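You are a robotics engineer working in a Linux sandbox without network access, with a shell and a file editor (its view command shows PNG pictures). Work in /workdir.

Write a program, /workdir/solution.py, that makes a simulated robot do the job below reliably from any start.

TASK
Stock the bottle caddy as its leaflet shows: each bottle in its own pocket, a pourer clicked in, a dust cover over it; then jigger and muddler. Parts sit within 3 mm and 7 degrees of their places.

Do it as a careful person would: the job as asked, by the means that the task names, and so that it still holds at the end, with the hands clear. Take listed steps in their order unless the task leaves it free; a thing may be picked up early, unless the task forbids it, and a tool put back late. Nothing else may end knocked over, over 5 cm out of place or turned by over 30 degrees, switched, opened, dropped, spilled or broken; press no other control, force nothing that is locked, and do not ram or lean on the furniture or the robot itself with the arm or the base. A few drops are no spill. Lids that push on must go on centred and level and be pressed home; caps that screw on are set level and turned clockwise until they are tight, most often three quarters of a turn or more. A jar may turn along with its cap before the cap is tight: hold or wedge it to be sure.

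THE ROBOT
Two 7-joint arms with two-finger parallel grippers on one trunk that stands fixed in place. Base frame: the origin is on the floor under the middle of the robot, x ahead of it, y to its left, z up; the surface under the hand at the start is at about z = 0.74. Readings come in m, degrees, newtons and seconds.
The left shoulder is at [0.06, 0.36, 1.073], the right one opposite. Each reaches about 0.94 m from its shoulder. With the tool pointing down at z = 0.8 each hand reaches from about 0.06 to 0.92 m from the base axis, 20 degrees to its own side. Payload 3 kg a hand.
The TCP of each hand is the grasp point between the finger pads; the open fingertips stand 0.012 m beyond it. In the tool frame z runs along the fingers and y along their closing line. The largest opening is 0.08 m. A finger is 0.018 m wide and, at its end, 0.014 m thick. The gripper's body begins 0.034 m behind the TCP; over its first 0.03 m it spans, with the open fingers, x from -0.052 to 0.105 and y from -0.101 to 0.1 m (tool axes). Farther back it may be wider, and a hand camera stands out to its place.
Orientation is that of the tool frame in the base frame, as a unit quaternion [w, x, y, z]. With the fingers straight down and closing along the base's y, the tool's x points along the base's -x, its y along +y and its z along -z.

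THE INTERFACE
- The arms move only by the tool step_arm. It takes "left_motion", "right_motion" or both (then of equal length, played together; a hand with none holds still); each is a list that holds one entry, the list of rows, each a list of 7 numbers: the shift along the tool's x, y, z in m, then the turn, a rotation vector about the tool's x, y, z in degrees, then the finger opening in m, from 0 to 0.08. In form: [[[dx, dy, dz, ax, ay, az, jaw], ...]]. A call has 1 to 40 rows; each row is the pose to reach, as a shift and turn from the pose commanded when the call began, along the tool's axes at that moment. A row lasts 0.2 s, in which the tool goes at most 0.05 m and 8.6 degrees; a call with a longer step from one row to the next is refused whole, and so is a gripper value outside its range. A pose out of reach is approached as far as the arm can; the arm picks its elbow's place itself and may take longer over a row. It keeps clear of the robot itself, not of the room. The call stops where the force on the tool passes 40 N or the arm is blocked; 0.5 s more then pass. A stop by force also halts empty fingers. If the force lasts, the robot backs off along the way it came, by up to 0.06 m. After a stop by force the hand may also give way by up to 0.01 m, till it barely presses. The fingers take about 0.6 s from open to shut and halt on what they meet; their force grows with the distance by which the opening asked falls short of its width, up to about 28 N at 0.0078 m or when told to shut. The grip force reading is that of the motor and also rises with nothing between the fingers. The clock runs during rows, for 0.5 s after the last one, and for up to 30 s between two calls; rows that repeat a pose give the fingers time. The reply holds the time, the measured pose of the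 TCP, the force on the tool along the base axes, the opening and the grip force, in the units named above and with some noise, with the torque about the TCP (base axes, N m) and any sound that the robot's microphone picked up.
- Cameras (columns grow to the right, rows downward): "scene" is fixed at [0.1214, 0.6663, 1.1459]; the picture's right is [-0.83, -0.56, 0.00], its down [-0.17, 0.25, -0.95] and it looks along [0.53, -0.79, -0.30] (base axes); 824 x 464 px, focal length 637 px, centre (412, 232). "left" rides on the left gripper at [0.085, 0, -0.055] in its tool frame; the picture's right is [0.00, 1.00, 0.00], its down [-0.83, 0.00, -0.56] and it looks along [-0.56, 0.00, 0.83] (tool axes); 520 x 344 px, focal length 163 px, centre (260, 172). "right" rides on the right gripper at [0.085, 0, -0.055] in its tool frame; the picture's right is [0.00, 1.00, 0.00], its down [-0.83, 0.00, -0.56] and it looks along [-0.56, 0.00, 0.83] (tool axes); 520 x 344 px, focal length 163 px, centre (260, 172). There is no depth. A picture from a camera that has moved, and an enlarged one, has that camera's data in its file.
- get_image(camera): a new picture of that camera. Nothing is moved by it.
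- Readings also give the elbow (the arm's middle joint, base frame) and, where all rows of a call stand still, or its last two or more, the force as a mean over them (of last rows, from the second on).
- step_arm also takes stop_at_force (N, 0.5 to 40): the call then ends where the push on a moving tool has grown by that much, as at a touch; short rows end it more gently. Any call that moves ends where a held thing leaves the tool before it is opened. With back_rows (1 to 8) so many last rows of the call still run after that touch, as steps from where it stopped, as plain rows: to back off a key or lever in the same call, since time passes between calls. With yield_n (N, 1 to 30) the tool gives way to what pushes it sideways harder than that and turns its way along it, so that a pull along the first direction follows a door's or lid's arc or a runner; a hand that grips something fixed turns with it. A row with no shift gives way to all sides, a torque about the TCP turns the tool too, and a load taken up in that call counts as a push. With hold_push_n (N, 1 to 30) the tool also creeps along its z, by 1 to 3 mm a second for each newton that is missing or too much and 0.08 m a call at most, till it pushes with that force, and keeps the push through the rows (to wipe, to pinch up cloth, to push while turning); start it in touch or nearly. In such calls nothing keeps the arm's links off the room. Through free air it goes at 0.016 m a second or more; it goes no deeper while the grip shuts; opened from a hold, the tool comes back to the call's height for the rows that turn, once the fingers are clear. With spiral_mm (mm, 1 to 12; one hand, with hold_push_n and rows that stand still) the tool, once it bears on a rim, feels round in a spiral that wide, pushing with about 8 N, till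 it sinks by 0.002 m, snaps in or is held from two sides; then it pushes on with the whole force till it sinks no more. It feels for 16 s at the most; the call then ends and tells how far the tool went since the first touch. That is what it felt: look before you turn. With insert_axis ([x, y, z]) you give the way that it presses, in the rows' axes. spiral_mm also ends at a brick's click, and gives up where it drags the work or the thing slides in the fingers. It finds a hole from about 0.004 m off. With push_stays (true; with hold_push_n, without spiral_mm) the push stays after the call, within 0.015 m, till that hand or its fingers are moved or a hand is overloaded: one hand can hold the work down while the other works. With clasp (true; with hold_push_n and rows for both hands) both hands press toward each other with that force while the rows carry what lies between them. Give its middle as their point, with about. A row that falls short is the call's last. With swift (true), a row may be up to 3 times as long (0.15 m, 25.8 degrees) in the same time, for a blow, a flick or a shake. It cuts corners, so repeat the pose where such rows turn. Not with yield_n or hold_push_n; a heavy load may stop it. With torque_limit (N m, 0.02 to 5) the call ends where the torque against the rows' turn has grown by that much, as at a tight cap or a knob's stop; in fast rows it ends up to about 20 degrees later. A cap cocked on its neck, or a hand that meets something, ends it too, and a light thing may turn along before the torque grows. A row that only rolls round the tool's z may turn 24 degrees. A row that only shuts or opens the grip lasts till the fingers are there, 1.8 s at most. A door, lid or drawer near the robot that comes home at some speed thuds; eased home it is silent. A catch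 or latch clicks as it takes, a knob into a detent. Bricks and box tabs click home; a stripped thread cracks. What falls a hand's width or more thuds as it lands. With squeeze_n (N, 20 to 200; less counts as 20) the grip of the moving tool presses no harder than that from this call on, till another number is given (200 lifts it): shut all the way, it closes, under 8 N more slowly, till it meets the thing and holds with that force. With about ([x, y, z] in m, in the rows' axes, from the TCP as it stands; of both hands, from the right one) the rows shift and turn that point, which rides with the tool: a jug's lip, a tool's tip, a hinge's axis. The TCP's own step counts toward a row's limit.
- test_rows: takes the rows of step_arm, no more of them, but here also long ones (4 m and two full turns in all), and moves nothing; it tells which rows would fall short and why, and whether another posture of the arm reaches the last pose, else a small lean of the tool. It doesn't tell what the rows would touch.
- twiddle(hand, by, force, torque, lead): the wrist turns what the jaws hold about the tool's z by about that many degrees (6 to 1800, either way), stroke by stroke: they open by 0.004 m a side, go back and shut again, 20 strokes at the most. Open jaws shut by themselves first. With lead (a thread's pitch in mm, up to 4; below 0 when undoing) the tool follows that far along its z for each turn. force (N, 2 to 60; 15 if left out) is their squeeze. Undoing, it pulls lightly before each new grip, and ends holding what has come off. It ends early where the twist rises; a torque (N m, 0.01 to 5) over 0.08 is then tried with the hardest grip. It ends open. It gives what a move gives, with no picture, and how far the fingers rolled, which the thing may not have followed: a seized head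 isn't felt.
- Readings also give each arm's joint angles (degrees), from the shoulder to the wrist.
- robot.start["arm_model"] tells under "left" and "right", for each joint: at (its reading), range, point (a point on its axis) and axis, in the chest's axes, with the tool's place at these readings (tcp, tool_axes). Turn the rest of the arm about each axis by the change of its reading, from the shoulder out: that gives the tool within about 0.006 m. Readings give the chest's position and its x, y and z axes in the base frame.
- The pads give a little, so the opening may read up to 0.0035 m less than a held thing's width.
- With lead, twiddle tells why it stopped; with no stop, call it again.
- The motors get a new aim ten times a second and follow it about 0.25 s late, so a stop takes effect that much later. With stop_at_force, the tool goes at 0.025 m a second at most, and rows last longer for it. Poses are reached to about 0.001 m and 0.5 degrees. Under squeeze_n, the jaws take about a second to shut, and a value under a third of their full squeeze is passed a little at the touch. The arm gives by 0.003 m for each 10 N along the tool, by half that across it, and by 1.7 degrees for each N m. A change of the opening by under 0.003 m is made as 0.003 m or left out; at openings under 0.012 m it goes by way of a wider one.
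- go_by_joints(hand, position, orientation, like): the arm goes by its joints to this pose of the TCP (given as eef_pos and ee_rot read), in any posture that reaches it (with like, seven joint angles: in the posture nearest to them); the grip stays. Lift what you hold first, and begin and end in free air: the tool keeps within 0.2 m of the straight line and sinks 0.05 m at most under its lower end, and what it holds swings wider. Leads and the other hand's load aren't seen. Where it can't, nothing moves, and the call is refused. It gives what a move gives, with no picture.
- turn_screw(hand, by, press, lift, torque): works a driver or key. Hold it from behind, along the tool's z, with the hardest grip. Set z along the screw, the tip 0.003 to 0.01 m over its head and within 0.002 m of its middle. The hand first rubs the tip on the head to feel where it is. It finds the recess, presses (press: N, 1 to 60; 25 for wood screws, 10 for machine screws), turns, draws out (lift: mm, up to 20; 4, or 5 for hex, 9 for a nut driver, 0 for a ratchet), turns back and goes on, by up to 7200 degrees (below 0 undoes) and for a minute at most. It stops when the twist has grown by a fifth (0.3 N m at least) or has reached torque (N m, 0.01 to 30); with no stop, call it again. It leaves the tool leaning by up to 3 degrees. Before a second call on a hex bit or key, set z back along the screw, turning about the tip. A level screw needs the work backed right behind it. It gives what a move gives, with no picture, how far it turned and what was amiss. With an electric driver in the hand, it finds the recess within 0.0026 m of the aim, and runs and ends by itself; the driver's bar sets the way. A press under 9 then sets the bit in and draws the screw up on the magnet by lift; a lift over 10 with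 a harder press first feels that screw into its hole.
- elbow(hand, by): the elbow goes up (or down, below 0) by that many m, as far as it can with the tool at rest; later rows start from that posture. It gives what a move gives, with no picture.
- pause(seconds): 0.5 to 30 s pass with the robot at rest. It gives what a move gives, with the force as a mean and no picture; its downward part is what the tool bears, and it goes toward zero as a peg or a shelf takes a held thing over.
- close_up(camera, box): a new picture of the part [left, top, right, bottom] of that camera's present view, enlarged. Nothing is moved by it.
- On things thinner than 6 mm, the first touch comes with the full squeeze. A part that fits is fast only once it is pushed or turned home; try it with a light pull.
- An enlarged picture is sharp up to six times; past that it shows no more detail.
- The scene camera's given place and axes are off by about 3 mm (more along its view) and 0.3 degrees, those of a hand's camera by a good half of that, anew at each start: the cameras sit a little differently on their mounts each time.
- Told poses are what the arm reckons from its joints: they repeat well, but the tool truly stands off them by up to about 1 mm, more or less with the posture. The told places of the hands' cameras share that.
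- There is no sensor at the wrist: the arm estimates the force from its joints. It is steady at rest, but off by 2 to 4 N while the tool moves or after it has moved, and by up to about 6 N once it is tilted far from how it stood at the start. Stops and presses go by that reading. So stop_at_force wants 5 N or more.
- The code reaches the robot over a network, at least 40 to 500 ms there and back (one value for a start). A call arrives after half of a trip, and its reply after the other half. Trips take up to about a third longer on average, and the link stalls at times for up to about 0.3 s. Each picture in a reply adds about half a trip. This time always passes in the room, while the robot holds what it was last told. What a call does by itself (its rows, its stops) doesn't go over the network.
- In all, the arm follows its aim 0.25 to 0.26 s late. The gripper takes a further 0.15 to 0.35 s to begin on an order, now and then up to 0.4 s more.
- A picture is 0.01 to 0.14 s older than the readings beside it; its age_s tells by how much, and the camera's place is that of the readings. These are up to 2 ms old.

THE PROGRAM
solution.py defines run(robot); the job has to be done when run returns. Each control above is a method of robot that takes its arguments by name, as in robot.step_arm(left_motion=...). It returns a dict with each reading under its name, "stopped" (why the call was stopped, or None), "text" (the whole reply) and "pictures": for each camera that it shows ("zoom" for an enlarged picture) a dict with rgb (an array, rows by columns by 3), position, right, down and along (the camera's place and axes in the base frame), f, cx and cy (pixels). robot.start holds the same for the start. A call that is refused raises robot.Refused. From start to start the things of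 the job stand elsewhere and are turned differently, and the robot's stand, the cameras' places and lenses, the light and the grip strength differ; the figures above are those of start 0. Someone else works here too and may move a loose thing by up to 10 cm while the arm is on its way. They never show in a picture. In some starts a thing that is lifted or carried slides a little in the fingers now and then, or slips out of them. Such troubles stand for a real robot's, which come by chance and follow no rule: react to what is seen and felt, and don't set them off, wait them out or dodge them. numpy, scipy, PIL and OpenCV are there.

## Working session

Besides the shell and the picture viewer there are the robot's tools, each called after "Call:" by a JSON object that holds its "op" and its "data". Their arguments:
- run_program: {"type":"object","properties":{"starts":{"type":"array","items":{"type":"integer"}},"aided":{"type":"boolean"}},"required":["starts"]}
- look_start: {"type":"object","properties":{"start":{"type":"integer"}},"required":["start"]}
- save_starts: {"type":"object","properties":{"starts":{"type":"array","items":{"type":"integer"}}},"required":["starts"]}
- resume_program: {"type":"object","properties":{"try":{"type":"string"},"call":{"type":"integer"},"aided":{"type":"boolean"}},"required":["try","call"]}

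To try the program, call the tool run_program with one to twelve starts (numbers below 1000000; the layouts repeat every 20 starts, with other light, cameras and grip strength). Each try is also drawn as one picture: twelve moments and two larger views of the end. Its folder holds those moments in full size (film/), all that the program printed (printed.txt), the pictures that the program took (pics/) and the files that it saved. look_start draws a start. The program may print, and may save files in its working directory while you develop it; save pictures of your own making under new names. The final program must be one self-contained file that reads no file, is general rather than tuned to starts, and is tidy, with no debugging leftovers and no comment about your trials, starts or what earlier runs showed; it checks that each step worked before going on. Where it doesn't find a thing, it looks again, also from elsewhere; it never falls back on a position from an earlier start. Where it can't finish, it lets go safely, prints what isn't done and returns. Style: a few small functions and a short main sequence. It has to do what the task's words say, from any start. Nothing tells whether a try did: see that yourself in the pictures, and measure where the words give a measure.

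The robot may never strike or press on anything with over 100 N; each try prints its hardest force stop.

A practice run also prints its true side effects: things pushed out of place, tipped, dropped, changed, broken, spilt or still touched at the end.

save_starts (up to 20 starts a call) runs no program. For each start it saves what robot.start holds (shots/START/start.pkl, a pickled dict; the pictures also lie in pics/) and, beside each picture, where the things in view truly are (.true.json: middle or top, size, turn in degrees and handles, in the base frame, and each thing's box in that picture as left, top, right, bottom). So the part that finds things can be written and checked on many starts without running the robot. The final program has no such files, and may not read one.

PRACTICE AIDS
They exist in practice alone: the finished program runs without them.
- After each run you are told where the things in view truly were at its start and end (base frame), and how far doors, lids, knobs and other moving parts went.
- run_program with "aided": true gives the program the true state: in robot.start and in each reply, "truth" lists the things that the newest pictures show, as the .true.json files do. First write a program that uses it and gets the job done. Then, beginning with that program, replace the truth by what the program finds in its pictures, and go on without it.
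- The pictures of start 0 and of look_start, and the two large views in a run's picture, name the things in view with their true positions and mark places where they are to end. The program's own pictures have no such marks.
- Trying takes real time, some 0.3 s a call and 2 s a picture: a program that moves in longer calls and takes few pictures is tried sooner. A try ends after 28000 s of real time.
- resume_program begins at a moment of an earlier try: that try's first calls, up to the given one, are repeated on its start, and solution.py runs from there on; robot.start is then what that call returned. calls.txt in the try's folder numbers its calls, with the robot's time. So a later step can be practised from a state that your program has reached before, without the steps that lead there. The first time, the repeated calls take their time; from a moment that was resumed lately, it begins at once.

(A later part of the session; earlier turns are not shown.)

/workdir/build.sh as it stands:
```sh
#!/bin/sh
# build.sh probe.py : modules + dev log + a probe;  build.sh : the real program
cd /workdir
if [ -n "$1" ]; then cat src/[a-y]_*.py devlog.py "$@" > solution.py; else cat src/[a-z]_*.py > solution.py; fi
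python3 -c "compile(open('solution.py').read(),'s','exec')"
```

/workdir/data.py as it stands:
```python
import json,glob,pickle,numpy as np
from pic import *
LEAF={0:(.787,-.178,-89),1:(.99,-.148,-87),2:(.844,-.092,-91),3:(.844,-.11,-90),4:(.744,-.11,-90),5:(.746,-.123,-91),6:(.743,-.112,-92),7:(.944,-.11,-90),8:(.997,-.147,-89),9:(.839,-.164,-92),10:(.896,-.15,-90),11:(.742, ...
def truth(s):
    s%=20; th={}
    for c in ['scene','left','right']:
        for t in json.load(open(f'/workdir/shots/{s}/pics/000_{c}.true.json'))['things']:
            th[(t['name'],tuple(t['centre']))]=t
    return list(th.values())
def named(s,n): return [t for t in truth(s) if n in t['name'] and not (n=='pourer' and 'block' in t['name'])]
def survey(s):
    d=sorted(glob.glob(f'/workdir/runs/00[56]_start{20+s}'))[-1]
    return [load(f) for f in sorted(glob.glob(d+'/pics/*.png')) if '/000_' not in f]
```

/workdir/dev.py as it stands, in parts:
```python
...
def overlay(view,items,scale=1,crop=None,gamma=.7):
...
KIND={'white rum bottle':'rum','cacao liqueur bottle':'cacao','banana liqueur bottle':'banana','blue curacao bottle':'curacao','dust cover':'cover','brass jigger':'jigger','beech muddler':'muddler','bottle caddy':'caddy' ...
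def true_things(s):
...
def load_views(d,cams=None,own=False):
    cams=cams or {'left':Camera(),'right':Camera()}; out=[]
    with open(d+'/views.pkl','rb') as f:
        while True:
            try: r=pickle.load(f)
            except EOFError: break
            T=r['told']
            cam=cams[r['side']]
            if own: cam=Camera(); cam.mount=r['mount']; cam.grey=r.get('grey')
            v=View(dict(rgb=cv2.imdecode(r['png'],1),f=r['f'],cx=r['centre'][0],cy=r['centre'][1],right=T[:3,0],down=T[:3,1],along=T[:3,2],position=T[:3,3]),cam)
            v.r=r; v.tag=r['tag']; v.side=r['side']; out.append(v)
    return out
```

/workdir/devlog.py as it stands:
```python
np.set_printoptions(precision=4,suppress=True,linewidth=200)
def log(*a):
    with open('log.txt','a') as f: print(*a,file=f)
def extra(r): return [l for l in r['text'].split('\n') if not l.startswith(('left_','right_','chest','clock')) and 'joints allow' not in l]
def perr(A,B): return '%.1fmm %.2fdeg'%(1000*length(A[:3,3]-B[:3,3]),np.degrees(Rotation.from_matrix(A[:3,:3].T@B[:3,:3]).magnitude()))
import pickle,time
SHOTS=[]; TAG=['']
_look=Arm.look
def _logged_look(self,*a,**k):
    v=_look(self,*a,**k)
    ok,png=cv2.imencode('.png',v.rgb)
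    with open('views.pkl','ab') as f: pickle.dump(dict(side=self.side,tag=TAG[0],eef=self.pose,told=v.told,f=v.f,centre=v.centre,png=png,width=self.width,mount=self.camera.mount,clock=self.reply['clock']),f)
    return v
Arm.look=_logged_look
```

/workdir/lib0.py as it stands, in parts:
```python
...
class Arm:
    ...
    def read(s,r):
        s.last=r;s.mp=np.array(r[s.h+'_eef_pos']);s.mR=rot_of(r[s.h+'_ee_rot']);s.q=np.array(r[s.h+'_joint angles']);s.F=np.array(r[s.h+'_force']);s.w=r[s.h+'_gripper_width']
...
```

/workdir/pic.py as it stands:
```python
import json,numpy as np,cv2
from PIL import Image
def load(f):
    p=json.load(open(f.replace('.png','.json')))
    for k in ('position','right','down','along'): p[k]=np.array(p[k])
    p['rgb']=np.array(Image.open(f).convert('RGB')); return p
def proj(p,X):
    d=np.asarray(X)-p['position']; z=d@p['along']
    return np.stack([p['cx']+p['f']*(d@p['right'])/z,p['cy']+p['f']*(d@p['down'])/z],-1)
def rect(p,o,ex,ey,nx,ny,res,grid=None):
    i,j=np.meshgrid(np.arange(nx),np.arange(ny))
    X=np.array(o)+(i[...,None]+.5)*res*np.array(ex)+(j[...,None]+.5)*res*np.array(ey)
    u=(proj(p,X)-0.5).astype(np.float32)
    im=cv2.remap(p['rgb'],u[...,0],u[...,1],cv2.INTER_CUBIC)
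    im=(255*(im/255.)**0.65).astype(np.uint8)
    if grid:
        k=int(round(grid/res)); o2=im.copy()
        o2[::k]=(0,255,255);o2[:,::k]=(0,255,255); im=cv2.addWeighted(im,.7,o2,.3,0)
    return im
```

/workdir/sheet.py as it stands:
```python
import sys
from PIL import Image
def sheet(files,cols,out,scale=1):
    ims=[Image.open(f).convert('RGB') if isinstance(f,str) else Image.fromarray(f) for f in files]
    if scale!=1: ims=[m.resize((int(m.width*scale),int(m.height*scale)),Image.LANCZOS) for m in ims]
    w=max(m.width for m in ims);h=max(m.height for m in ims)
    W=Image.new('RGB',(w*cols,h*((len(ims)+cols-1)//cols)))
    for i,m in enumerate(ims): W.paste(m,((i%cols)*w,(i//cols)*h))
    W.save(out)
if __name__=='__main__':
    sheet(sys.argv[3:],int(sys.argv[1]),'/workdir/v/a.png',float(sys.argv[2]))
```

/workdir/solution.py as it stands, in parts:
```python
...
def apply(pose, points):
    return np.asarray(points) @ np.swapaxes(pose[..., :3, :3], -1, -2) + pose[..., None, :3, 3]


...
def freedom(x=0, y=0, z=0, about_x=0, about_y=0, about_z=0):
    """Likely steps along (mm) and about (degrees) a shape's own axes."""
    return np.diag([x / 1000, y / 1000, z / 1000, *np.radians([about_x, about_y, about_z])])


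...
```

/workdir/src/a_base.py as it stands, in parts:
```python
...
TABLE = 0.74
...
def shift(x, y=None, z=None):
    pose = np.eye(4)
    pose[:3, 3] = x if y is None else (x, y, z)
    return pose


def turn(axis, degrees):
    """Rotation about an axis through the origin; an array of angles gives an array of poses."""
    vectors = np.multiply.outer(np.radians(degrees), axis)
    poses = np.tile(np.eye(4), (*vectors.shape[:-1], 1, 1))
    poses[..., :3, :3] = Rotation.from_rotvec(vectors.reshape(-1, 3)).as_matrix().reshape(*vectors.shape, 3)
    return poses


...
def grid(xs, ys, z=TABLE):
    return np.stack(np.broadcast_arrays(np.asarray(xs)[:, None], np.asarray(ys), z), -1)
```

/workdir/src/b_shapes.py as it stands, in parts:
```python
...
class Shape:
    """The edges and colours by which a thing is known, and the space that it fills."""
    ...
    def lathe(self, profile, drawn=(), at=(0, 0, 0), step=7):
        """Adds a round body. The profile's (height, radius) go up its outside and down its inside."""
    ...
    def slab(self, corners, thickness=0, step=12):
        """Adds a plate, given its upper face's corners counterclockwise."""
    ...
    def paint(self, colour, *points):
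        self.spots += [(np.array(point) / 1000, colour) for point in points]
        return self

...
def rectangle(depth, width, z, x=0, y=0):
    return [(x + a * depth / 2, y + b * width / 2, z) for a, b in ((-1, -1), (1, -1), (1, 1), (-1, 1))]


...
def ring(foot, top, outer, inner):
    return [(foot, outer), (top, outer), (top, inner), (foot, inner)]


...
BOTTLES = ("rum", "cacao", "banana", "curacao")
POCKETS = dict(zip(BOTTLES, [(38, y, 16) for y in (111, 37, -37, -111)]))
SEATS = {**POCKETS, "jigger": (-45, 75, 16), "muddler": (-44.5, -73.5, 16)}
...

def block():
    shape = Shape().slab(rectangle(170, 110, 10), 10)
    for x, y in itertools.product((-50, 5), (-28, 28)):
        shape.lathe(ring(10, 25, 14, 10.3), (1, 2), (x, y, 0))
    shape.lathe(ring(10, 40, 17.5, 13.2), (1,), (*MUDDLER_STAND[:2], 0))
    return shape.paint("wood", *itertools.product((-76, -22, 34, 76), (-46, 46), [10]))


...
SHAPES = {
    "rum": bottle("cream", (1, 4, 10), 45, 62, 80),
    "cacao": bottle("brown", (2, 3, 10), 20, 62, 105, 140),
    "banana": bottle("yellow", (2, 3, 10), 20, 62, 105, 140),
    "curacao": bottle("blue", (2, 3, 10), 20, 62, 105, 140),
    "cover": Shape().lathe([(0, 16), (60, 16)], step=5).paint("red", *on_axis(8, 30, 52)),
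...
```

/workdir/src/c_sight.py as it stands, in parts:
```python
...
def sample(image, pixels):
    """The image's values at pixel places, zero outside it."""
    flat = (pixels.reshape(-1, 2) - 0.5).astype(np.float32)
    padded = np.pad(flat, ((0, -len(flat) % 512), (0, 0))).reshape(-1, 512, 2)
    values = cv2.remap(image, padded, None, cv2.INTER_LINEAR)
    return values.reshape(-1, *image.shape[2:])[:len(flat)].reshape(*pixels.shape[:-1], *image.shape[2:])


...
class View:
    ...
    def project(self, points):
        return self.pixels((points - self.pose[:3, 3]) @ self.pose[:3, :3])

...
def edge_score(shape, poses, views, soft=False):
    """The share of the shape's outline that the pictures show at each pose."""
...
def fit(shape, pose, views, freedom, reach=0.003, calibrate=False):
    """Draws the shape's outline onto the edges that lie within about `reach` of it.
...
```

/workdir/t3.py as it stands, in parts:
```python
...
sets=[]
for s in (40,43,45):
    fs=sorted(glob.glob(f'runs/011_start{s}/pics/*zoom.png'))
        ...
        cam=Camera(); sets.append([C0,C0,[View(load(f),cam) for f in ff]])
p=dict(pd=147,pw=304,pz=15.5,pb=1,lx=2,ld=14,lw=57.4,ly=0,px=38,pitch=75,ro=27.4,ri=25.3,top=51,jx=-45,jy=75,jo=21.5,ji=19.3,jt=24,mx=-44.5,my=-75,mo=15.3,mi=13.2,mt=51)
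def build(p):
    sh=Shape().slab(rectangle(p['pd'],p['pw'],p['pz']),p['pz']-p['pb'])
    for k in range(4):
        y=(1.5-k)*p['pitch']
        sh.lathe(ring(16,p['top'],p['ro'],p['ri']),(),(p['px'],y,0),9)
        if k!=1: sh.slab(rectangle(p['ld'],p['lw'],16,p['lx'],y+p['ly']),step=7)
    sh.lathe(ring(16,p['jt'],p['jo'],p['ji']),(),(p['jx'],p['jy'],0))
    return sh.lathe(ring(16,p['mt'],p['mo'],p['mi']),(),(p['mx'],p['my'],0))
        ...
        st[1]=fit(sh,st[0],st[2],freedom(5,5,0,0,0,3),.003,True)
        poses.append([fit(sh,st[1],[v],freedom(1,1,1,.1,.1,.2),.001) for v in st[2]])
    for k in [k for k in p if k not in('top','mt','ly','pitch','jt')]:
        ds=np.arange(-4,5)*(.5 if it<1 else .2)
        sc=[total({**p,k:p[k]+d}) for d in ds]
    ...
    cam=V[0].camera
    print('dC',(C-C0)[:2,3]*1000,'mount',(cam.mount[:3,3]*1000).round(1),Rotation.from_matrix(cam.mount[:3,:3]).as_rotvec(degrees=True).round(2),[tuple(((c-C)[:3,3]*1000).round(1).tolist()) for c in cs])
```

Call:
{"op": "run_program", "data": {"starts": [42,50], "aided": true}}

```text
start 42: the program ran to its end; ended at 115 s after 98 calls; force stops 0; side effects: none; picture: runs/012_start42/film.png
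truly, at the start (base frame, m): bottle caddy middle [0.648, -0.097, 0.765], turned -87.0 degrees; white rum bottle middle [0.624, 0.192, 0.82], turned 2.0 degrees; dust cover middle [0.514, -0.084, 0.77], turned -98.0 degrees; cacao liqueur bottle middle [0.505, 0.01, 0.82], turned -61.0 degrees; dust cover middle [0.459, -0.181, 0.77], turned -27.0 degrees; banana liqueur bottle middle [0.47, 0.085, 0.82], turned 82.0 degrees; dust cover middle [0.82, -0.348, 0.77], turned 116.0 degrees; blue curacao bottle middle [0.698, 0.125, 0.82], turned 106.0 degrees; dust cover middle [0.503, -0.258, 0.77], turned -74.0 degrees; brass jigger middle [0.495, 0.212, 0.777], turned -135.0 degrees; beech muddler middle [0.695, -0.365, 0.817], turned -90.0 degrees; pourer middle [0.421, -0.436, 0.752], turned -12.0 degrees; pourer middle [0.429, -0.381, 0.752], turned -64.0 degrees; pourer middle [0.541, -0.328, 0.753], turned -154.0 degrees; pourer middle [0.637, -0.467, 0.752], turned 98.0 degrees; cream charger middle [0.55, 0.33, 0.782], turned -90.0 degrees
truly, at the end (base frame, m): bottle caddy middle [0.648, -0.097, 0.765], turned -87.0 degrees; white rum bottle middle [0.624, 0.192, 0.82], turned 2.0 degrees; dust cover middle [0.514, -0.084, 0.77], turned -98.0 degrees; cacao liqueur bottle middle [0.505, 0.01, 0.82], turned -61.0 degrees; dust cover middle [0.459, -0.181, 0.77], turned -27.0 degrees; banana liqueur bottle middle [0.47, 0.085, 0.82], turned 82.0 degrees; dust cover middle [0.82, -0.348, 0.77], turned 116.0 degrees; blue curacao bottle middle [0.698, 0.125, 0.82], turned 106.0 degrees; dust cover middle [0.503, -0.258, 0.77], turned -74.0 degrees; brass jigger middle [0.495, 0.212, 0.777], turned -135.0 degrees; beech muddler middle [0.695, -0.365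, 0.817], turned -90.0 degrees; pourer middle [0.421, -0.436, 0.752], turned -12.0 degrees; pourer middle [0.429, -0.381, 0.752], turned -64.0 degrees; pourer middle [0.541, -0.328, 0.753], turned -154.0 degrees; pourer middle [0.637, -0.467, 0.752], turned 98.0 degrees; charger sleeve middle [0.5, 0.42, 0.77], turned -90.0 degrees

start 50: the program ran to its end; ended at 85 s after 77 calls; force stops 0; side effects: none; picture: runs/012_start50/film.png
truly, at the start (base frame, m): bottle caddy middle [0.692, -0.16, 0.765], turned -90.0 degrees; white rum bottle middle [0.567, 0.042, 0.82], turned 46.0 degrees; dust cover middle [0.479, -0.283, 0.77], turned 92.0 degrees; cacao liqueur bottle middle [0.71, 0.053, 0.82], turned 70.0 degrees; dust cover middle [0.529, -0.459, 0.77], turned 116.0 degrees; banana liqueur bottle middle [0.566, -0.187, 0.82], turned -20.0 degrees; dust cover middle [0.539, -0.088, 0.77], turned 72.0 degrees; blue curacao bottle middle [0.695, 0.168, 0.82], turned 77.0 degrees; dust cover middle [0.652, -0.53, 0.77], turned 151.0 degrees; brass jigger middle [0.572, 0.131, 0.777], turned -68.0 degrees; beech muddler middle [0.744, -0.407, 0.817], turned -78.0 degrees; pourer middle [0.473, -0.522, 0.752], turned 94.0 degrees; pourer middle [0.541, -0.35, 0.752], turned -58.0 degrees; pourer middle [0.738, -0.498, 0.752], turned 143.0 degrees; pourer middle [0.58, -0.277, 0.752], turned 1.0 degrees; cream charger middle [0.68, 0.28, 0.782], turned -90.0 degrees
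truly, at the end (base frame, m): bottle caddy middle [0.692, -0.16, 0.765], turned -90.0 degrees; white rum bottle middle [0.567, 0.042, 0.82], turned 46.0 degrees; dust cover middle [0.479, -0.283, 0.77], turned 92.0 degrees; cacao liqueur bottle middle [0.71, 0.053, 0.82], turned 70.0 degrees; dust cover middle [0.529, -0.459, 0.77], turned 116.0 degrees; banana liqueur bottle middle [0.566, -0.187, 0.82], turned -20.0 degrees; dust cover middle [0.539, -0.088, 0.77], turned 72.0 degrees; blue curacao bottle middle [0.695, 0.168, 0.82], turned 77.0 degrees; dust cover middle [0.652, -0.53, 0.77], turned 151.0 degrees; brass jigger middle [0.572, 0.131, 0.777], turned -68.0 degrees; beech muddler middle [0.744, -0.407, 0.817], turned -78.0 degrees; pourer middle [0.473, -0.522, 0.752], turned 94.0 degrees; pourer middle [0.541, -0.35, 0.752], turned -58.0 degrees; pourer middle [0.738, -0.498, 0.752], turned 143.0 degrees; pourer middle [0.58, -0.277, 0.752], turned 1.0 degrees; charger sleeve middle [0.55, 0.37, 0.77], turned -90.0 degrees
```

```bash
cd /workdir; cat runs/012_start42/log.txt | cut -c1-130 | awk 'NR<12 || NR%3==0'
```

```text
right caddy tool [-0.8  1.1  0.1] world [ 0.8  1.1 -0.1]
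right caddy tool [-0.9  1.1  0. ] world [ 0.9  1.1 -0. ]
right caddy tool [-1.   1.1  0.1] world [ 1.   1.2 -0.1]
right caddy tool [-0.8  1.1  0.1] world [ 0.8  1.2 -0.1]
right caddy tool [0.9 1.  0.2] world [ 0.7  1.2 -0.2]
right caddy tool [-1.3 -0.6  0.2] world [ 0.9  1.1 -0.2]
right caddy tool [ 0.3 -1.7  0.1] world [ 1.   1.4 -0.1]
right caddy tool [-0.9  0.9  0.3] world [ 0.9  0.9 -0.3]
right caddy tool [-1.   1.1  0.2] world [ 1.   1.1 -0.2]
right caddy tool [-1.   1.1  0.2] world [ 1.   1.1 -0.2]
right caddy tool [-0.9  1.1  0.2] world [ 0.9  1.1 -0.2]
right caddy tool [-0.9  1.1  0.2] world [ 0.9  1.1 -0.2]
right dust cover [0.459, -0.181, 0.77] tool [-0.6  1.1  0.2] world [ 0.6  1.1 -0.2]
right pourer [0.429, -0.381, 0.752] tool [-0.8  1.4  0.2] world [ 0.8  1.4 -0.2]
left caddy tool [0.3 0.1 0. ] world [-0.3  0.1 -0. ]
left caddy tool [-0.3 -0.2  0.2] world [-0.2  0.3 -0.2]
left caddy tool [0.4 0.2 0. ] world [-0.4  0.2 -0. ]
left caddy tool [0.4 0.2 0.1] world [-0.4  0.2 -0.1]
left banana liqueur bottle [0.47, 0.085, 0.82] tool [0.1 0.1 0. ] world [-0.1  0.1 -0. ]
```

```bash
cd /workdir
python3 - <<'E'
s=open('/workdir/dev.py').read()
s=s.replace("            T=r['told']\n","            T=r['told'].copy(); T[:3,3]=apply(r['eef'],[(.085,0,-.055)])[0]\n")
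open('/workdir/dev.py','w').write(s)
s=open('/workdir/t3.py').read()
a=s.index('for s in (40'); b=s.index('p=dict')
s=s[:a]+'''for s in (42,50):
    V=load_views(f'runs/012_start{s}')
    C0=[P for k,P in true_things(s) if k=='caddy'][0]
    for side in('right','left'): sets.append([C0,C0,[v for v in V if v.side==side and v.tag=='caddy']])
'''+s[b:]
s=s.replace("'ly','pitch','jt'","'ly'").replace('pitch=75','pitch=74.5').replace('freedom(1,1,1,.1,.1,.2),.001','freedom(1,1,.1,.03,.03,.2),.001').replace('for c in cs]','for c in cs[:8]]').replace('(.5 if it<1 else .2)','(.3 if it<1 else .15)')
open('/workdir/t3.py','w').write(s)
E
time python3 t3.py
```

```text
0 0.3926989010637419 {'pd': 147.0, 'pw': 304.0, 'pz': 16.4, 'pb': 0.7, 'lx': 2.0, 'ld': 14.0, 'lw': 57.1, 'ly': 0, 'px': 38.0, 'pitch': 74.5, 'ro': 27.4, 'ri': 26.5, 'top': 51, 'jx': -45.3, 'jy': 75.0, 'jo': 21.5, 'ji': 19.0, 'jt': 24.0, 'mx': -45.1, 'my': -75.0, 'mo': 15.3, 'mi': 14.4, 'mt': 51}
1 0.405584162764778 {'pd': 147.0, 'pw': 304.0, 'pz': 16.4, 'pb': 0.4, 'lx': 2.0, 'ld': 13.85, 'lw': 57.1, 'ly': 0, 'px': 38.0, 'pitch': 74.35, 'ro': 27.25, 'ri': 26.5, 'top': 51, 'jx': -45.3, 'jy': 75.0, 'jo': 21.65, 'ji': 19.0, 'jt': 24.0, 'mx': -45.25, 'my': -75.0, 'mo': 15.9, 'mi': 14.4, 'mt': 51}
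2 0.40854000661630785 {'pd': 147.0, 'pw': 304.0, 'pz': 16.4, 'pb': 0.4, 'lx': 2.0, 'ld': 13.85, 'lw': 57.1, 'ly': 0, 'px': 38.0, 'pitch': 74.2, 'ro': 27.25, 'ri': 26.5, 'top': 51, 'jx': -45.3, 'jy': 75.0, 'jo': 21.65, 'ji': 19.0, 'jt': 24.0, 'mx': -45.25, 'my': -75.15, 'mo': 15.9, 'mi': 14.4, 'mt': 51}
dC [-0.0218 -0.9672] mount [ 0.7 -0.8  2.1] [ 0.05 -0.06 -0.52] [(0.2, 0.3, -0.1), (0.2, 0.4, -0.1), (-0.3, -0.7, -0.0), (-0.1, -0.3, -0.0), (-0.2, 0.5, -0.0), (-0.0, -0.3, -0.0), (-0.1, -0.0, -0.0), (-0.2, -0.1, -0.0)]
dC [ 0.0773 -0.3298] mount [-0.1  0.2 -3.1] [-0.28  0.11  0.08] [(0.1, -0.1, -0.0), (-0.2, 0.0, -0.0), (-0.1, 0.3, -0.0), (-0.1, -0.3, -0.0), (-0.1, -0.1, -0.0), (-0.1, 0.2, 0.0), (-0.1, 0.5, 0.0), (-0.1, -0.1, 0.0)]
dC [-0.3731  0.4059] mount [ 0.1 -0.7 -2.3] [-0.09 -0.08 -0.42] [(0.4, 0.3, -0.1), (0.3, 0.3, -0.1), (-0.8, -0.5, -0.0), (-0.1, -0.0, -0.0), (-0.1, 0.5, -0.0), (-0.1, -0.1, -0.0), (-0.1, -0.0, -0.0), (-0.2, -0.2, -0.0)]
dC [ 2.6427 -4.9651] mount [ 0.8 -0.4 -0.1] [-0.41 -0.09 -0.07] [(0.1, 0.2, -0.0), (0.1, -0.3, -0.0), (-0.0, -0.1, 0.0), (-0.2, -0.1, -0.0)]
real	0m21.767s
user	0m21.681s
sys	0m0.256s
```

```bash
cd /workdir; cat >> t3.py <<'E'
sh=build(p)
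ims=[overlay(v,[(sh,c)],1) for v,c in list(zip(sets[0][2],poses[0]))[-4:]]+[overlay(v,[(sh,c)],1) for v,c in zip(sets[3][2],poses[3])]
sheet(ims,4,'v/a.png')
E
python3 t3.py >/dev/null
```

```text
(no output)
```

View /workdir/v/a.png

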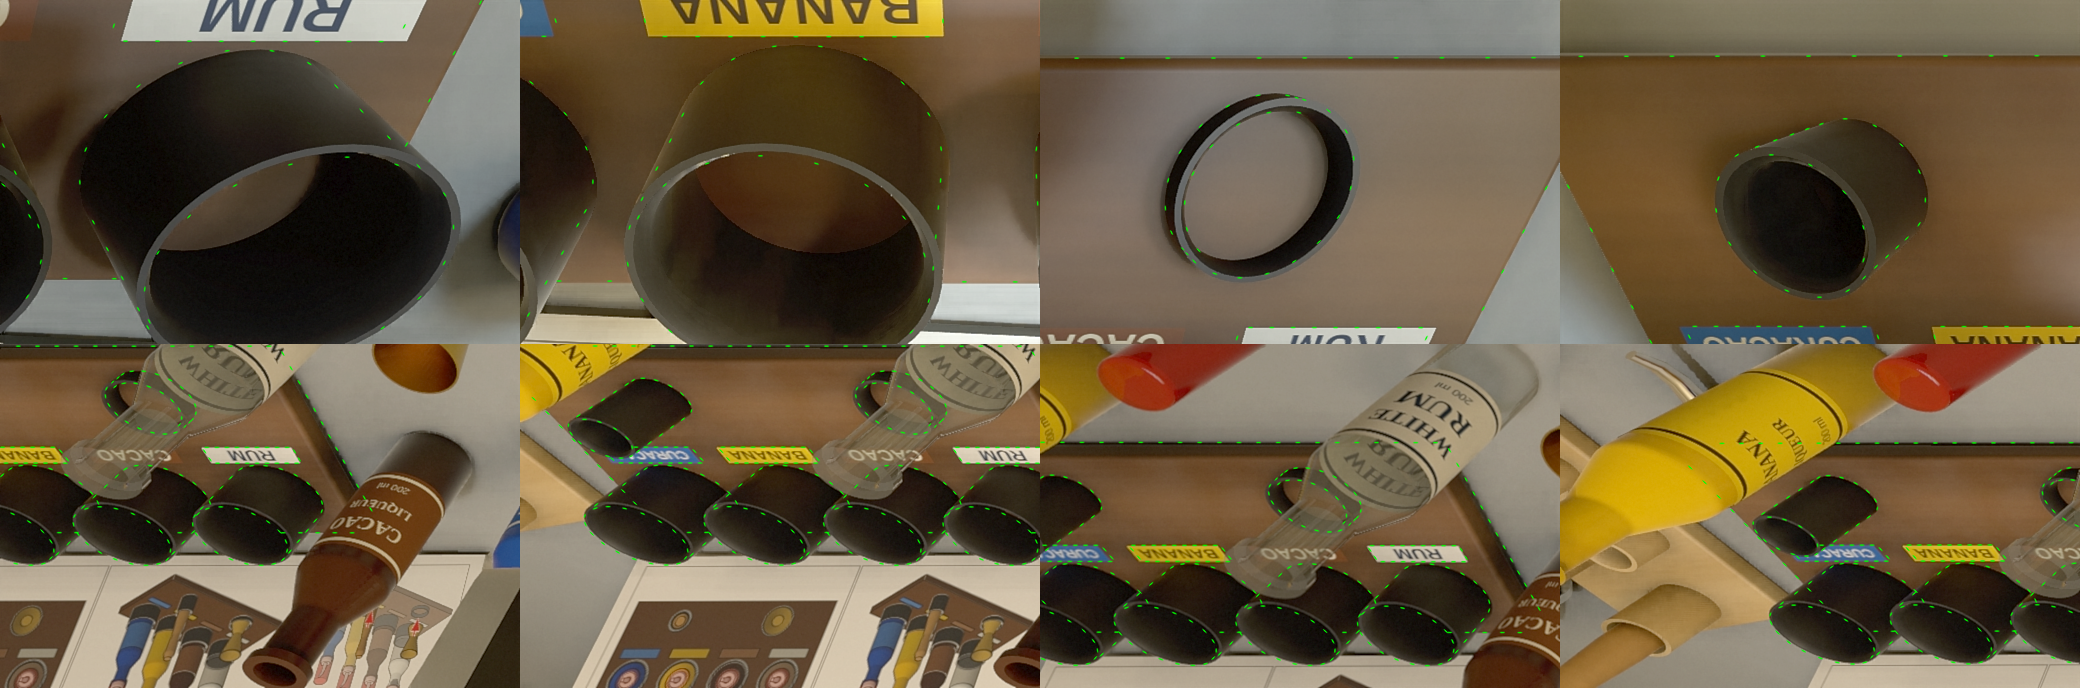

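```bash
cd /workdir; cat > t5.py <<'E'
exec(open('dev.py').read())
from scipy.optimize import minimize
def build(p):
    sh=Shape().slab(rectangle(147,304,16),15)
    for k in range(4):
        y=(1.5-k)*p['pitch']
        sh.lathe(ring(16,p['top'],p['ro'],p['ri']),(1,2),(p['px'],y,0),4)
        if k!=1: sh.slab(rectangle(p['ld'],p['lw'],16,p['lx'],y),step=4)
    sh.lathe(ring(16,p['jt'],p['jo'],p['ji']),(1,2),(p['jx'],p['jy'],0),4)
    return sh.lathe(ring(16,p['mt'],p['mo'],p['mi']),(1,2),(p['mx'],p['my'],0),4)
p=dict(lx=2,ld=14,lw=57,px=38,pitch=74.4,ro=28,ri=26,top=51,jx=-45.3,jy=75,jo=21.6,ji=19.6,jt=24,mx=-45.2,my=-75,mo=15.8,mi=13.8,mt=51)
sets=[]
for s,side in ((42,'right'),(42,'left'),(50,'right')):
    V=[v for v in load_views(f'runs/012_start{s}') if v.side==side and v.tag=='caddy']
    C0=[P for k,P in true_things(s) if k=='caddy'][0]
    sets.append((C0,V))
for it in range(4):
    sh=build(p); items=[]
    for C0,V in sets:
        V[0].camera.mount=np.eye(4)
        C=fit(sh,C0,V,freedom(5,5,0,0,0,3),.003,True)
        if it==3: print('dC',(C-C0)[:2,3]*1000,'mount',(V[0].camera.mount[:3,3]*1000).round(1),Rotation.from_matrix(V[0].camera.mount[:3,:3]).as_rotvec(degrees=True).round(2))
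        items+=[(v,fit(sh,C,[v],freedom(.5,.5,.05,.02,.02,.1),.001)) for v in V[-6:]]
    def total(p):
        sh=build(p); return np.mean([edge_score(sh,C[None],[v],it<2)[0] for v,C in items])
    for k in p:
        ds=np.arange(-3,4)*(.25 if it<2 else .1)
        sc=[total({**p,k:p[k]+d}) for d in ds]
        p[k]=round(float(p[k]+ds[np.argmax(sc)]),2)
    print(it,round(total(p),3),p)
E
time python3 t5.py
```

```text
0 0.432 {'lx': 2.0, 'ld': 14.0, 'lw': 56.75, 'px': 38.5, 'pitch': 74.4, 'ro': 27.75, 'ri': 26.75, 'top': 50.25, 'jx': -45.3, 'jy': 75.0, 'jo': 21.6, 'ji': 19.85, 'jt': 24.0, 'mx': -45.45, 'my': -74.75, 'mo': 16.05, 'mi': 14.3, 'mt': 51.5}
1 0.444 {'lx': 2.0, 'ld': 14.0, 'lw': 56.75, 'px': 38.75, 'pitch': 74.4, 'ro': 27.75, 'ri': 27.5, 'top': 50.25, 'jx': -45.3, 'jy': 75.0, 'jo': 21.6, 'ji': 19.85, 'jt': 24.0, 'mx': -45.2, 'my': -74.75, 'mo': 16.05, 'mi': 14.55, 'mt': 51.25}
2 0.366 {'lx': 2.0, 'ld': 14.0, 'lw': 56.95, 'px': 38.75, 'pitch': 74.5, 'ro': 27.65, 'ri': 27.6, 'top': 50.35, 'jx': -45.3, 'jy': 75.0, 'jo': 21.6, 'ji': 19.95, 'jt': 24.2, 'mx': -45.2, 'my': -74.75, 'mo': 16.25, 'mi': 14.65, 'mt': 51.15}
dC [-0.2634 -1.3745] mount [ 0.6 -0.9  1.5] [ 0.04 -0.08 -0.5 ]
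dC [-0.169  -0.8253] mount [-0.6 -0.1 -3.8] [-0.35  0.17  0.13]
dC [-0.4964 -0.1344] mount [ 0.1 -0.7 -2.9] [-0.11 -0.11 -0.47]
3 0.357 {'lx': 2.0, 'ld': 14.0, 'lw': 56.95, 'px': 38.65, 'pitch': 74.8, 'ro': 27.65, 'ri': 27.5, 'top': 50.45, 'jx': -45.2, 'jy': 75.0, 'jo': 21.6, 'ji': 19.95, 'jt': 24.3, 'mx': -45.2, 'my': -74.65, 'mo': 16.35, 'mi': 14.65, 'mt': 51.25}
real	0m15.316s
user	0m15.303s
sys	0m0.184s
```

```bash
cd /workdir; cat >> t5.py <<'E'
ims=[]
for (v,C),(x,y,z,rs) in zip(items[2:6]+items[-4:],[(38,112,51,(24,26,28,30)),(38,-37.3,51,(24,26,28,30)),(-45.2,75,24,(18,20,22,24)),(-45.2,-75,51,(12,14,16,18))]*2):
    n=500; res=(rs[-1]*2+4)/n
    g=grid((np.arange(n)-n/2+.5)*res+x,(np.arange(n)-n/2+.5)*res+y,z)/1000
    im=sample(v.rgb,v.project(apply(C,g.reshape(-1,3)))[0]).reshape(n,n,3)
    im=(255*(im/255.)**.55).astype(np.uint8)
    for r in rs:
        for a in range(0,360,30): cv2.ellipse(im,(n*8-8,n*8-8),(int(r/res*16),)*2,0,a,a+6,(0,255,0),1,cv2.LINE_AA,4)
    ims.append(im)
sheet(ims,4,'v/a.png')
E
sed -i 's/for it in range(4)/for it in (3,)/; s/    for k in p:/    for k in ():/' t5.py; python3 t5.py
```

```text
dC [-0.0112 -0.9244] mount [ 0.5 -0.8  2.5] [ 0.08 -0.03 -0.46]
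dC [ 0.1302 -0.233 ] mount [-0.2  0.2 -2.8] [-0.28  0.14  0.11]
dC [-0.3343  0.4555] mount [-0.2 -0.6 -1.9] [-0.07 -0.04 -0.39]
3 0.329 {'lx': 2, 'ld': 14, 'lw': 57, 'px': 38, 'pitch': 74.4, 'ro': 28, 'ri': 26, 'top': 51, 'jx': -45.3, 'jy': 75, 'jo': 21.6, 'ji': 19.6, 'jt': 24, 'mx': -45.2, 'my': -75, 'mo': 15.8, 'mi': 13.8, 'mt': 51}
```

View /workdir/v/a.png

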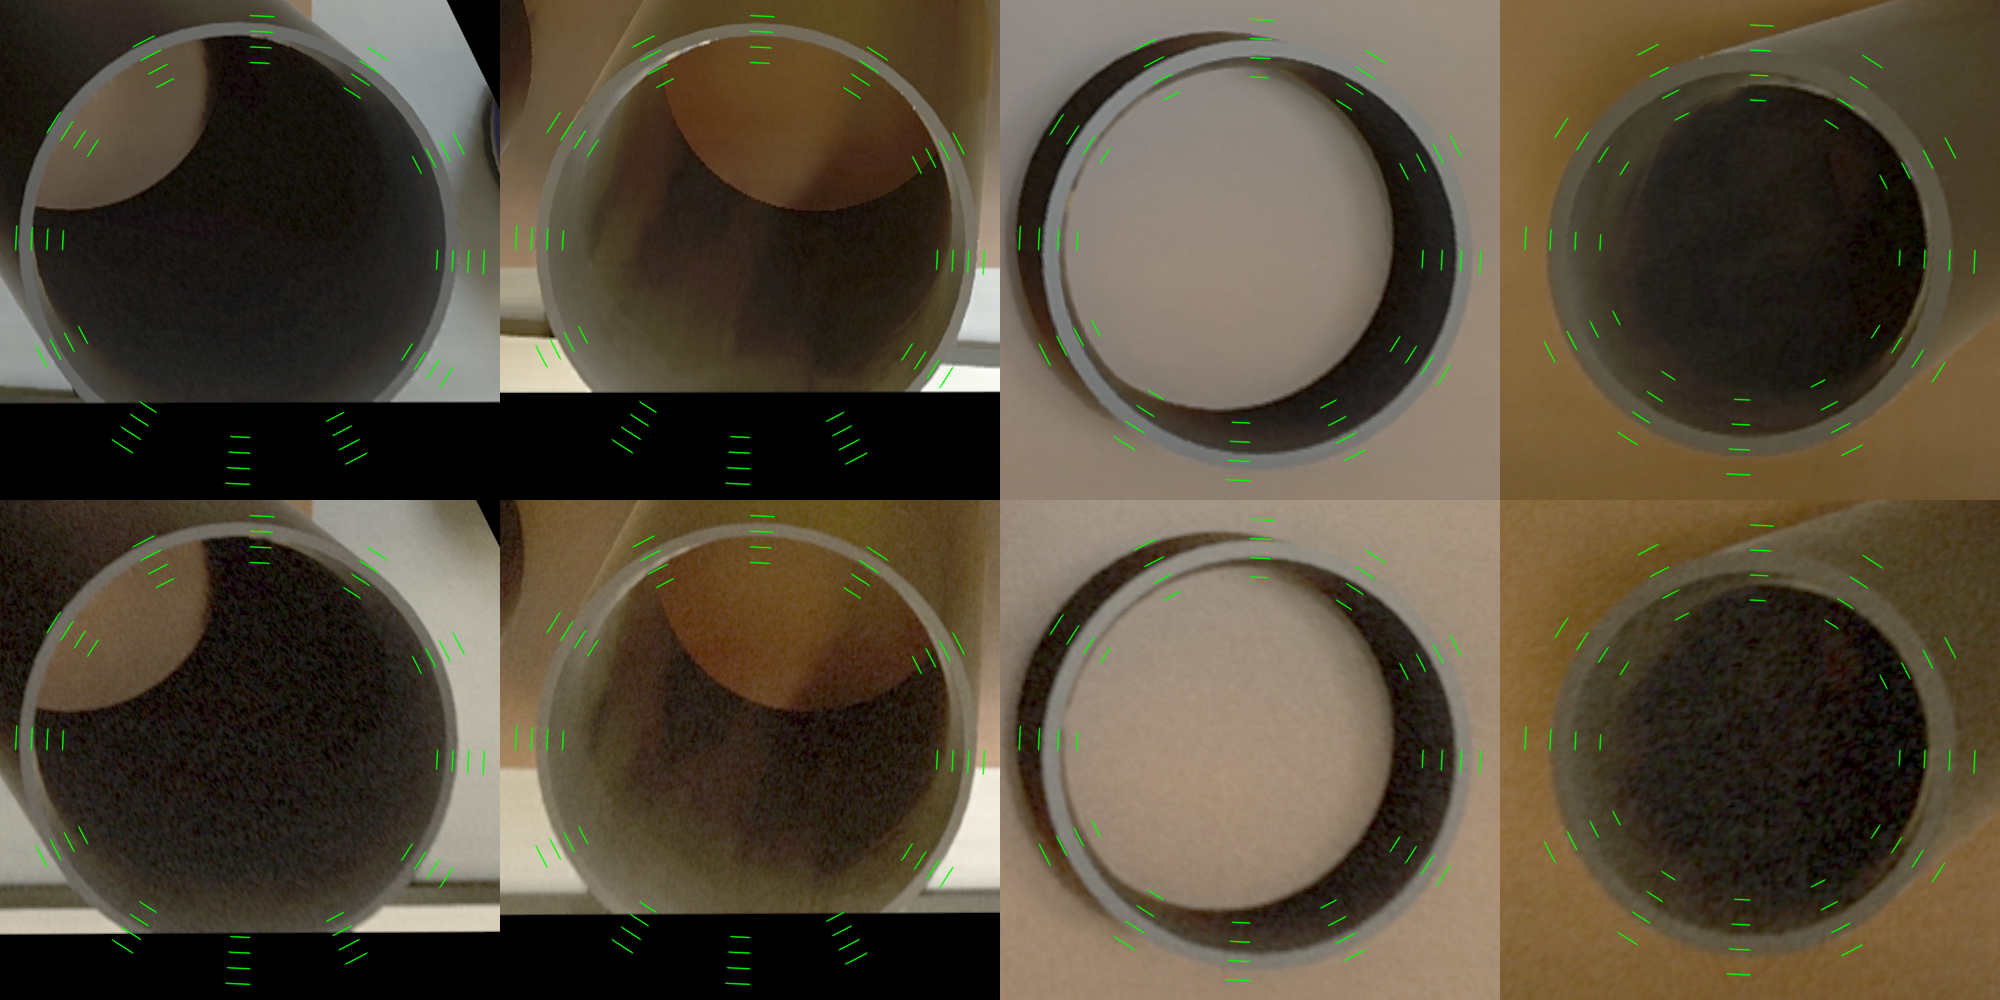

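```bash
cd /workdir; sed -i 's/for it in (3,)/for it in (2,2,3)/; s/    for k in ():/    for k in p:/; s/ro=28,ri=26,top=51/ro=28.2,ri=26.7,top=49.3/; s/jo=21.6,ji=19.6/jo=21.8,ji=20.1/; s/mo=15.8,mi=13.8/mo=16.3,mi=14.7/' t5.py; python3 t5.py
```

```text
2 0.405 {'lx': 1.8, 'ld': 13.9, 'lw': 57.3, 'px': 38.1, 'pitch': 74.4, 'ro': 28.3, 'ri': 26.7, 'top': 49.4, 'jx': -45.2, 'jy': 74.9, 'jo': 21.6, 'ji': 20.1, 'jt': 23.7, 'mx': -45.0, 'my': -74.9, 'mo': 16.2, 'mi': 14.6, 'mt': 51.0}
2 0.428 {'lx': 1.8, 'ld': 13.8, 'lw': 57.4, 'px': 38.1, 'pitch': 74.4, 'ro': 28.4, 'ri': 26.8, 'top': 49.5, 'jx': -45.3, 'jy': 75.0, 'jo': 21.6, 'ji': 20.0, 'jt': 23.8, 'mx': -45.0, 'my': -74.9, 'mo': 16.2, 'mi': 14.6, 'mt': 50.9}
dC [ 0.1295 -0.8742] mount [ 0.2 -0.8  2.6] [ 0.1  -0.01 -0.38]
dC [ 0.2192 -0.2783] mount [-0.6  0.2 -2.4] [-0.23  0.18  0.13]
dC [-0.1925  0.4192] mount [-0.4 -0.8 -1.9] [-0.08 -0.01 -0.34]
3 0.443 {'lx': 1.8, 'ld': 13.7, 'lw': 57.4, 'px': 38.1, 'pitch': 74.4, 'ro': 28.5, 'ri': 26.9, 'top': 49.6, 'jx': -45.3, 'jy': 75.0, 'jo': 21.6, 'ji': 20.0, 'jt': 23.9, 'mx': -45.0, 'my': -74.9, 'mo': 16.2, 'mi': 14.6, 'mt': 50.9}
```

```bash
cd /workdir; python3 - <<'E'
s=open('src/b_shapes.py').read()
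a=s.index('POCKETS = '); b=s.index('def block()')
s=s[:a]+'''POCKETS = dict(zip(BOTTLES, [(38.1, y, 16) for y in (111.6, 37.2, -37.2, -111.6)]))
SEATS = {**POCKETS, "jigger": (-45.2, 75, 16), "muddler": (-45, -75, 16)}
MUDDLER_STAND = (60, 0, 10)


def caddy():
    shape = Shape().slab(rectangle(147, 304, 16), 15)
    for (x, y, z), colour in zip(POCKETS.values(), ("white", None, "yellow", "blue")):
        shape.lathe(ring(z, 49.6, 28.5, 26.9), (1, 2), (x, y, 0), 9).paint("black", (x, y, 45))
        if colour:
            shape.slab(rectangle(13.8, 57.4, z, 1.8, y), step=6).paint(colour, (2, y - 25, z), (2, y + 25, z))
    shape.lathe(ring(16, 24, 21.6, 20), (1, 2), (*SEATS["jigger"][:2], 0))
    return shape.lathe(ring(16, 51, 16.2, 14.6), (1, 2), (*SEATS["muddler"][:2], 0))


'''+s[b:]
open('src/b_shapes.py','w').write(s)
E
cat >> dev.py <<'E'
def lying(x,y,z,yaw): return shift(x,y,z)@turn(Z,yaw)@turn(Y,90)
E
cat > t6.py <<'E'
exec(open('dev.py').read())
ims=[]
for s in (42,50):
    V=load_views(f'runs/012_start{s}')
    C0=[P for k,P in true_things(s) if k=='caddy'][0]
    for side in('right','left'):
        if (s,side)!=(50,'left'): fit(SHAPES['caddy'],C0,[v for v in V if v.side==side and v.tag=='caddy'],freedom(5,5,0,0,0,3),.003,True)
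    for v in V:
        if v.tag=='caddy' or (s,v.side)==(50,'left'): continue
        k=KIND[v.tag.split(' [')[0]]; c=np.array(eval('['+v.tag.split(' [')[1]))
        if k=='pourer':
            Ps=np.array([lying(*c,y)@shift(0,0,-.037) for y in range(0,360,5)])
            P0=Ps[np.argmax(edge_score(SHAPES[k],Ps,[v],True))]; fr=freedom(1,3,3,5,3)
        else: P0=shift(c[0],c[1],TABLE+.01*(k=='muddler')); fr=freedom(3,3)
        P=fit(SHAPES[k],P0,[v],fr,.002)
        print(s,k,((P-P0)[:3,3]*1000).round(1),'%.2f'%edge_score(SHAPES[k],P[None],[v])[0])
        if s==42 or k in('banana','muddler','pourer'): ims.append(overlay(v,[(SHAPES[k],P)],1.5,500))
sheet(ims,4,'v/a.png')
E
python3 t6.py
```

```text
42 cover [ 0.2 -0.4  0. ] 0.61
42 cover [ 0.2 -0.8  0. ] 0.61
42 cover [ 0.4 -0.7  0. ] 0.58
42 muddler [ 1.6 -0.2  0. ] 0.43
42 pourer [-0.3 -2.   0.1] 0.17
42 pourer [-0.7 -1.  -0.4] 0.27
42 rum [1.3 0.5 0. ] 0.19
42 cacao [1.3 0.2 0. ] 0.27
42 banana [1.3 0.  0. ] 0.27
42 curacao [1.4 0.3 0. ] 0.30
42 jigger [0.8 0.6 0. ] 0.32
50 cover [-0.4  0.2  0. ] 0.56
50 banana [0.3 0.8 0. ] 0.22
50 cover [-0.9 -0.2  0. ] 0.55
50 muddler [0.8 0.3 0. ] 0.44
50 pourer [-0.3 -1.3 -0.3] 0.39
50 pourer [ 0.4  0.9 -0.1] 0.32
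```

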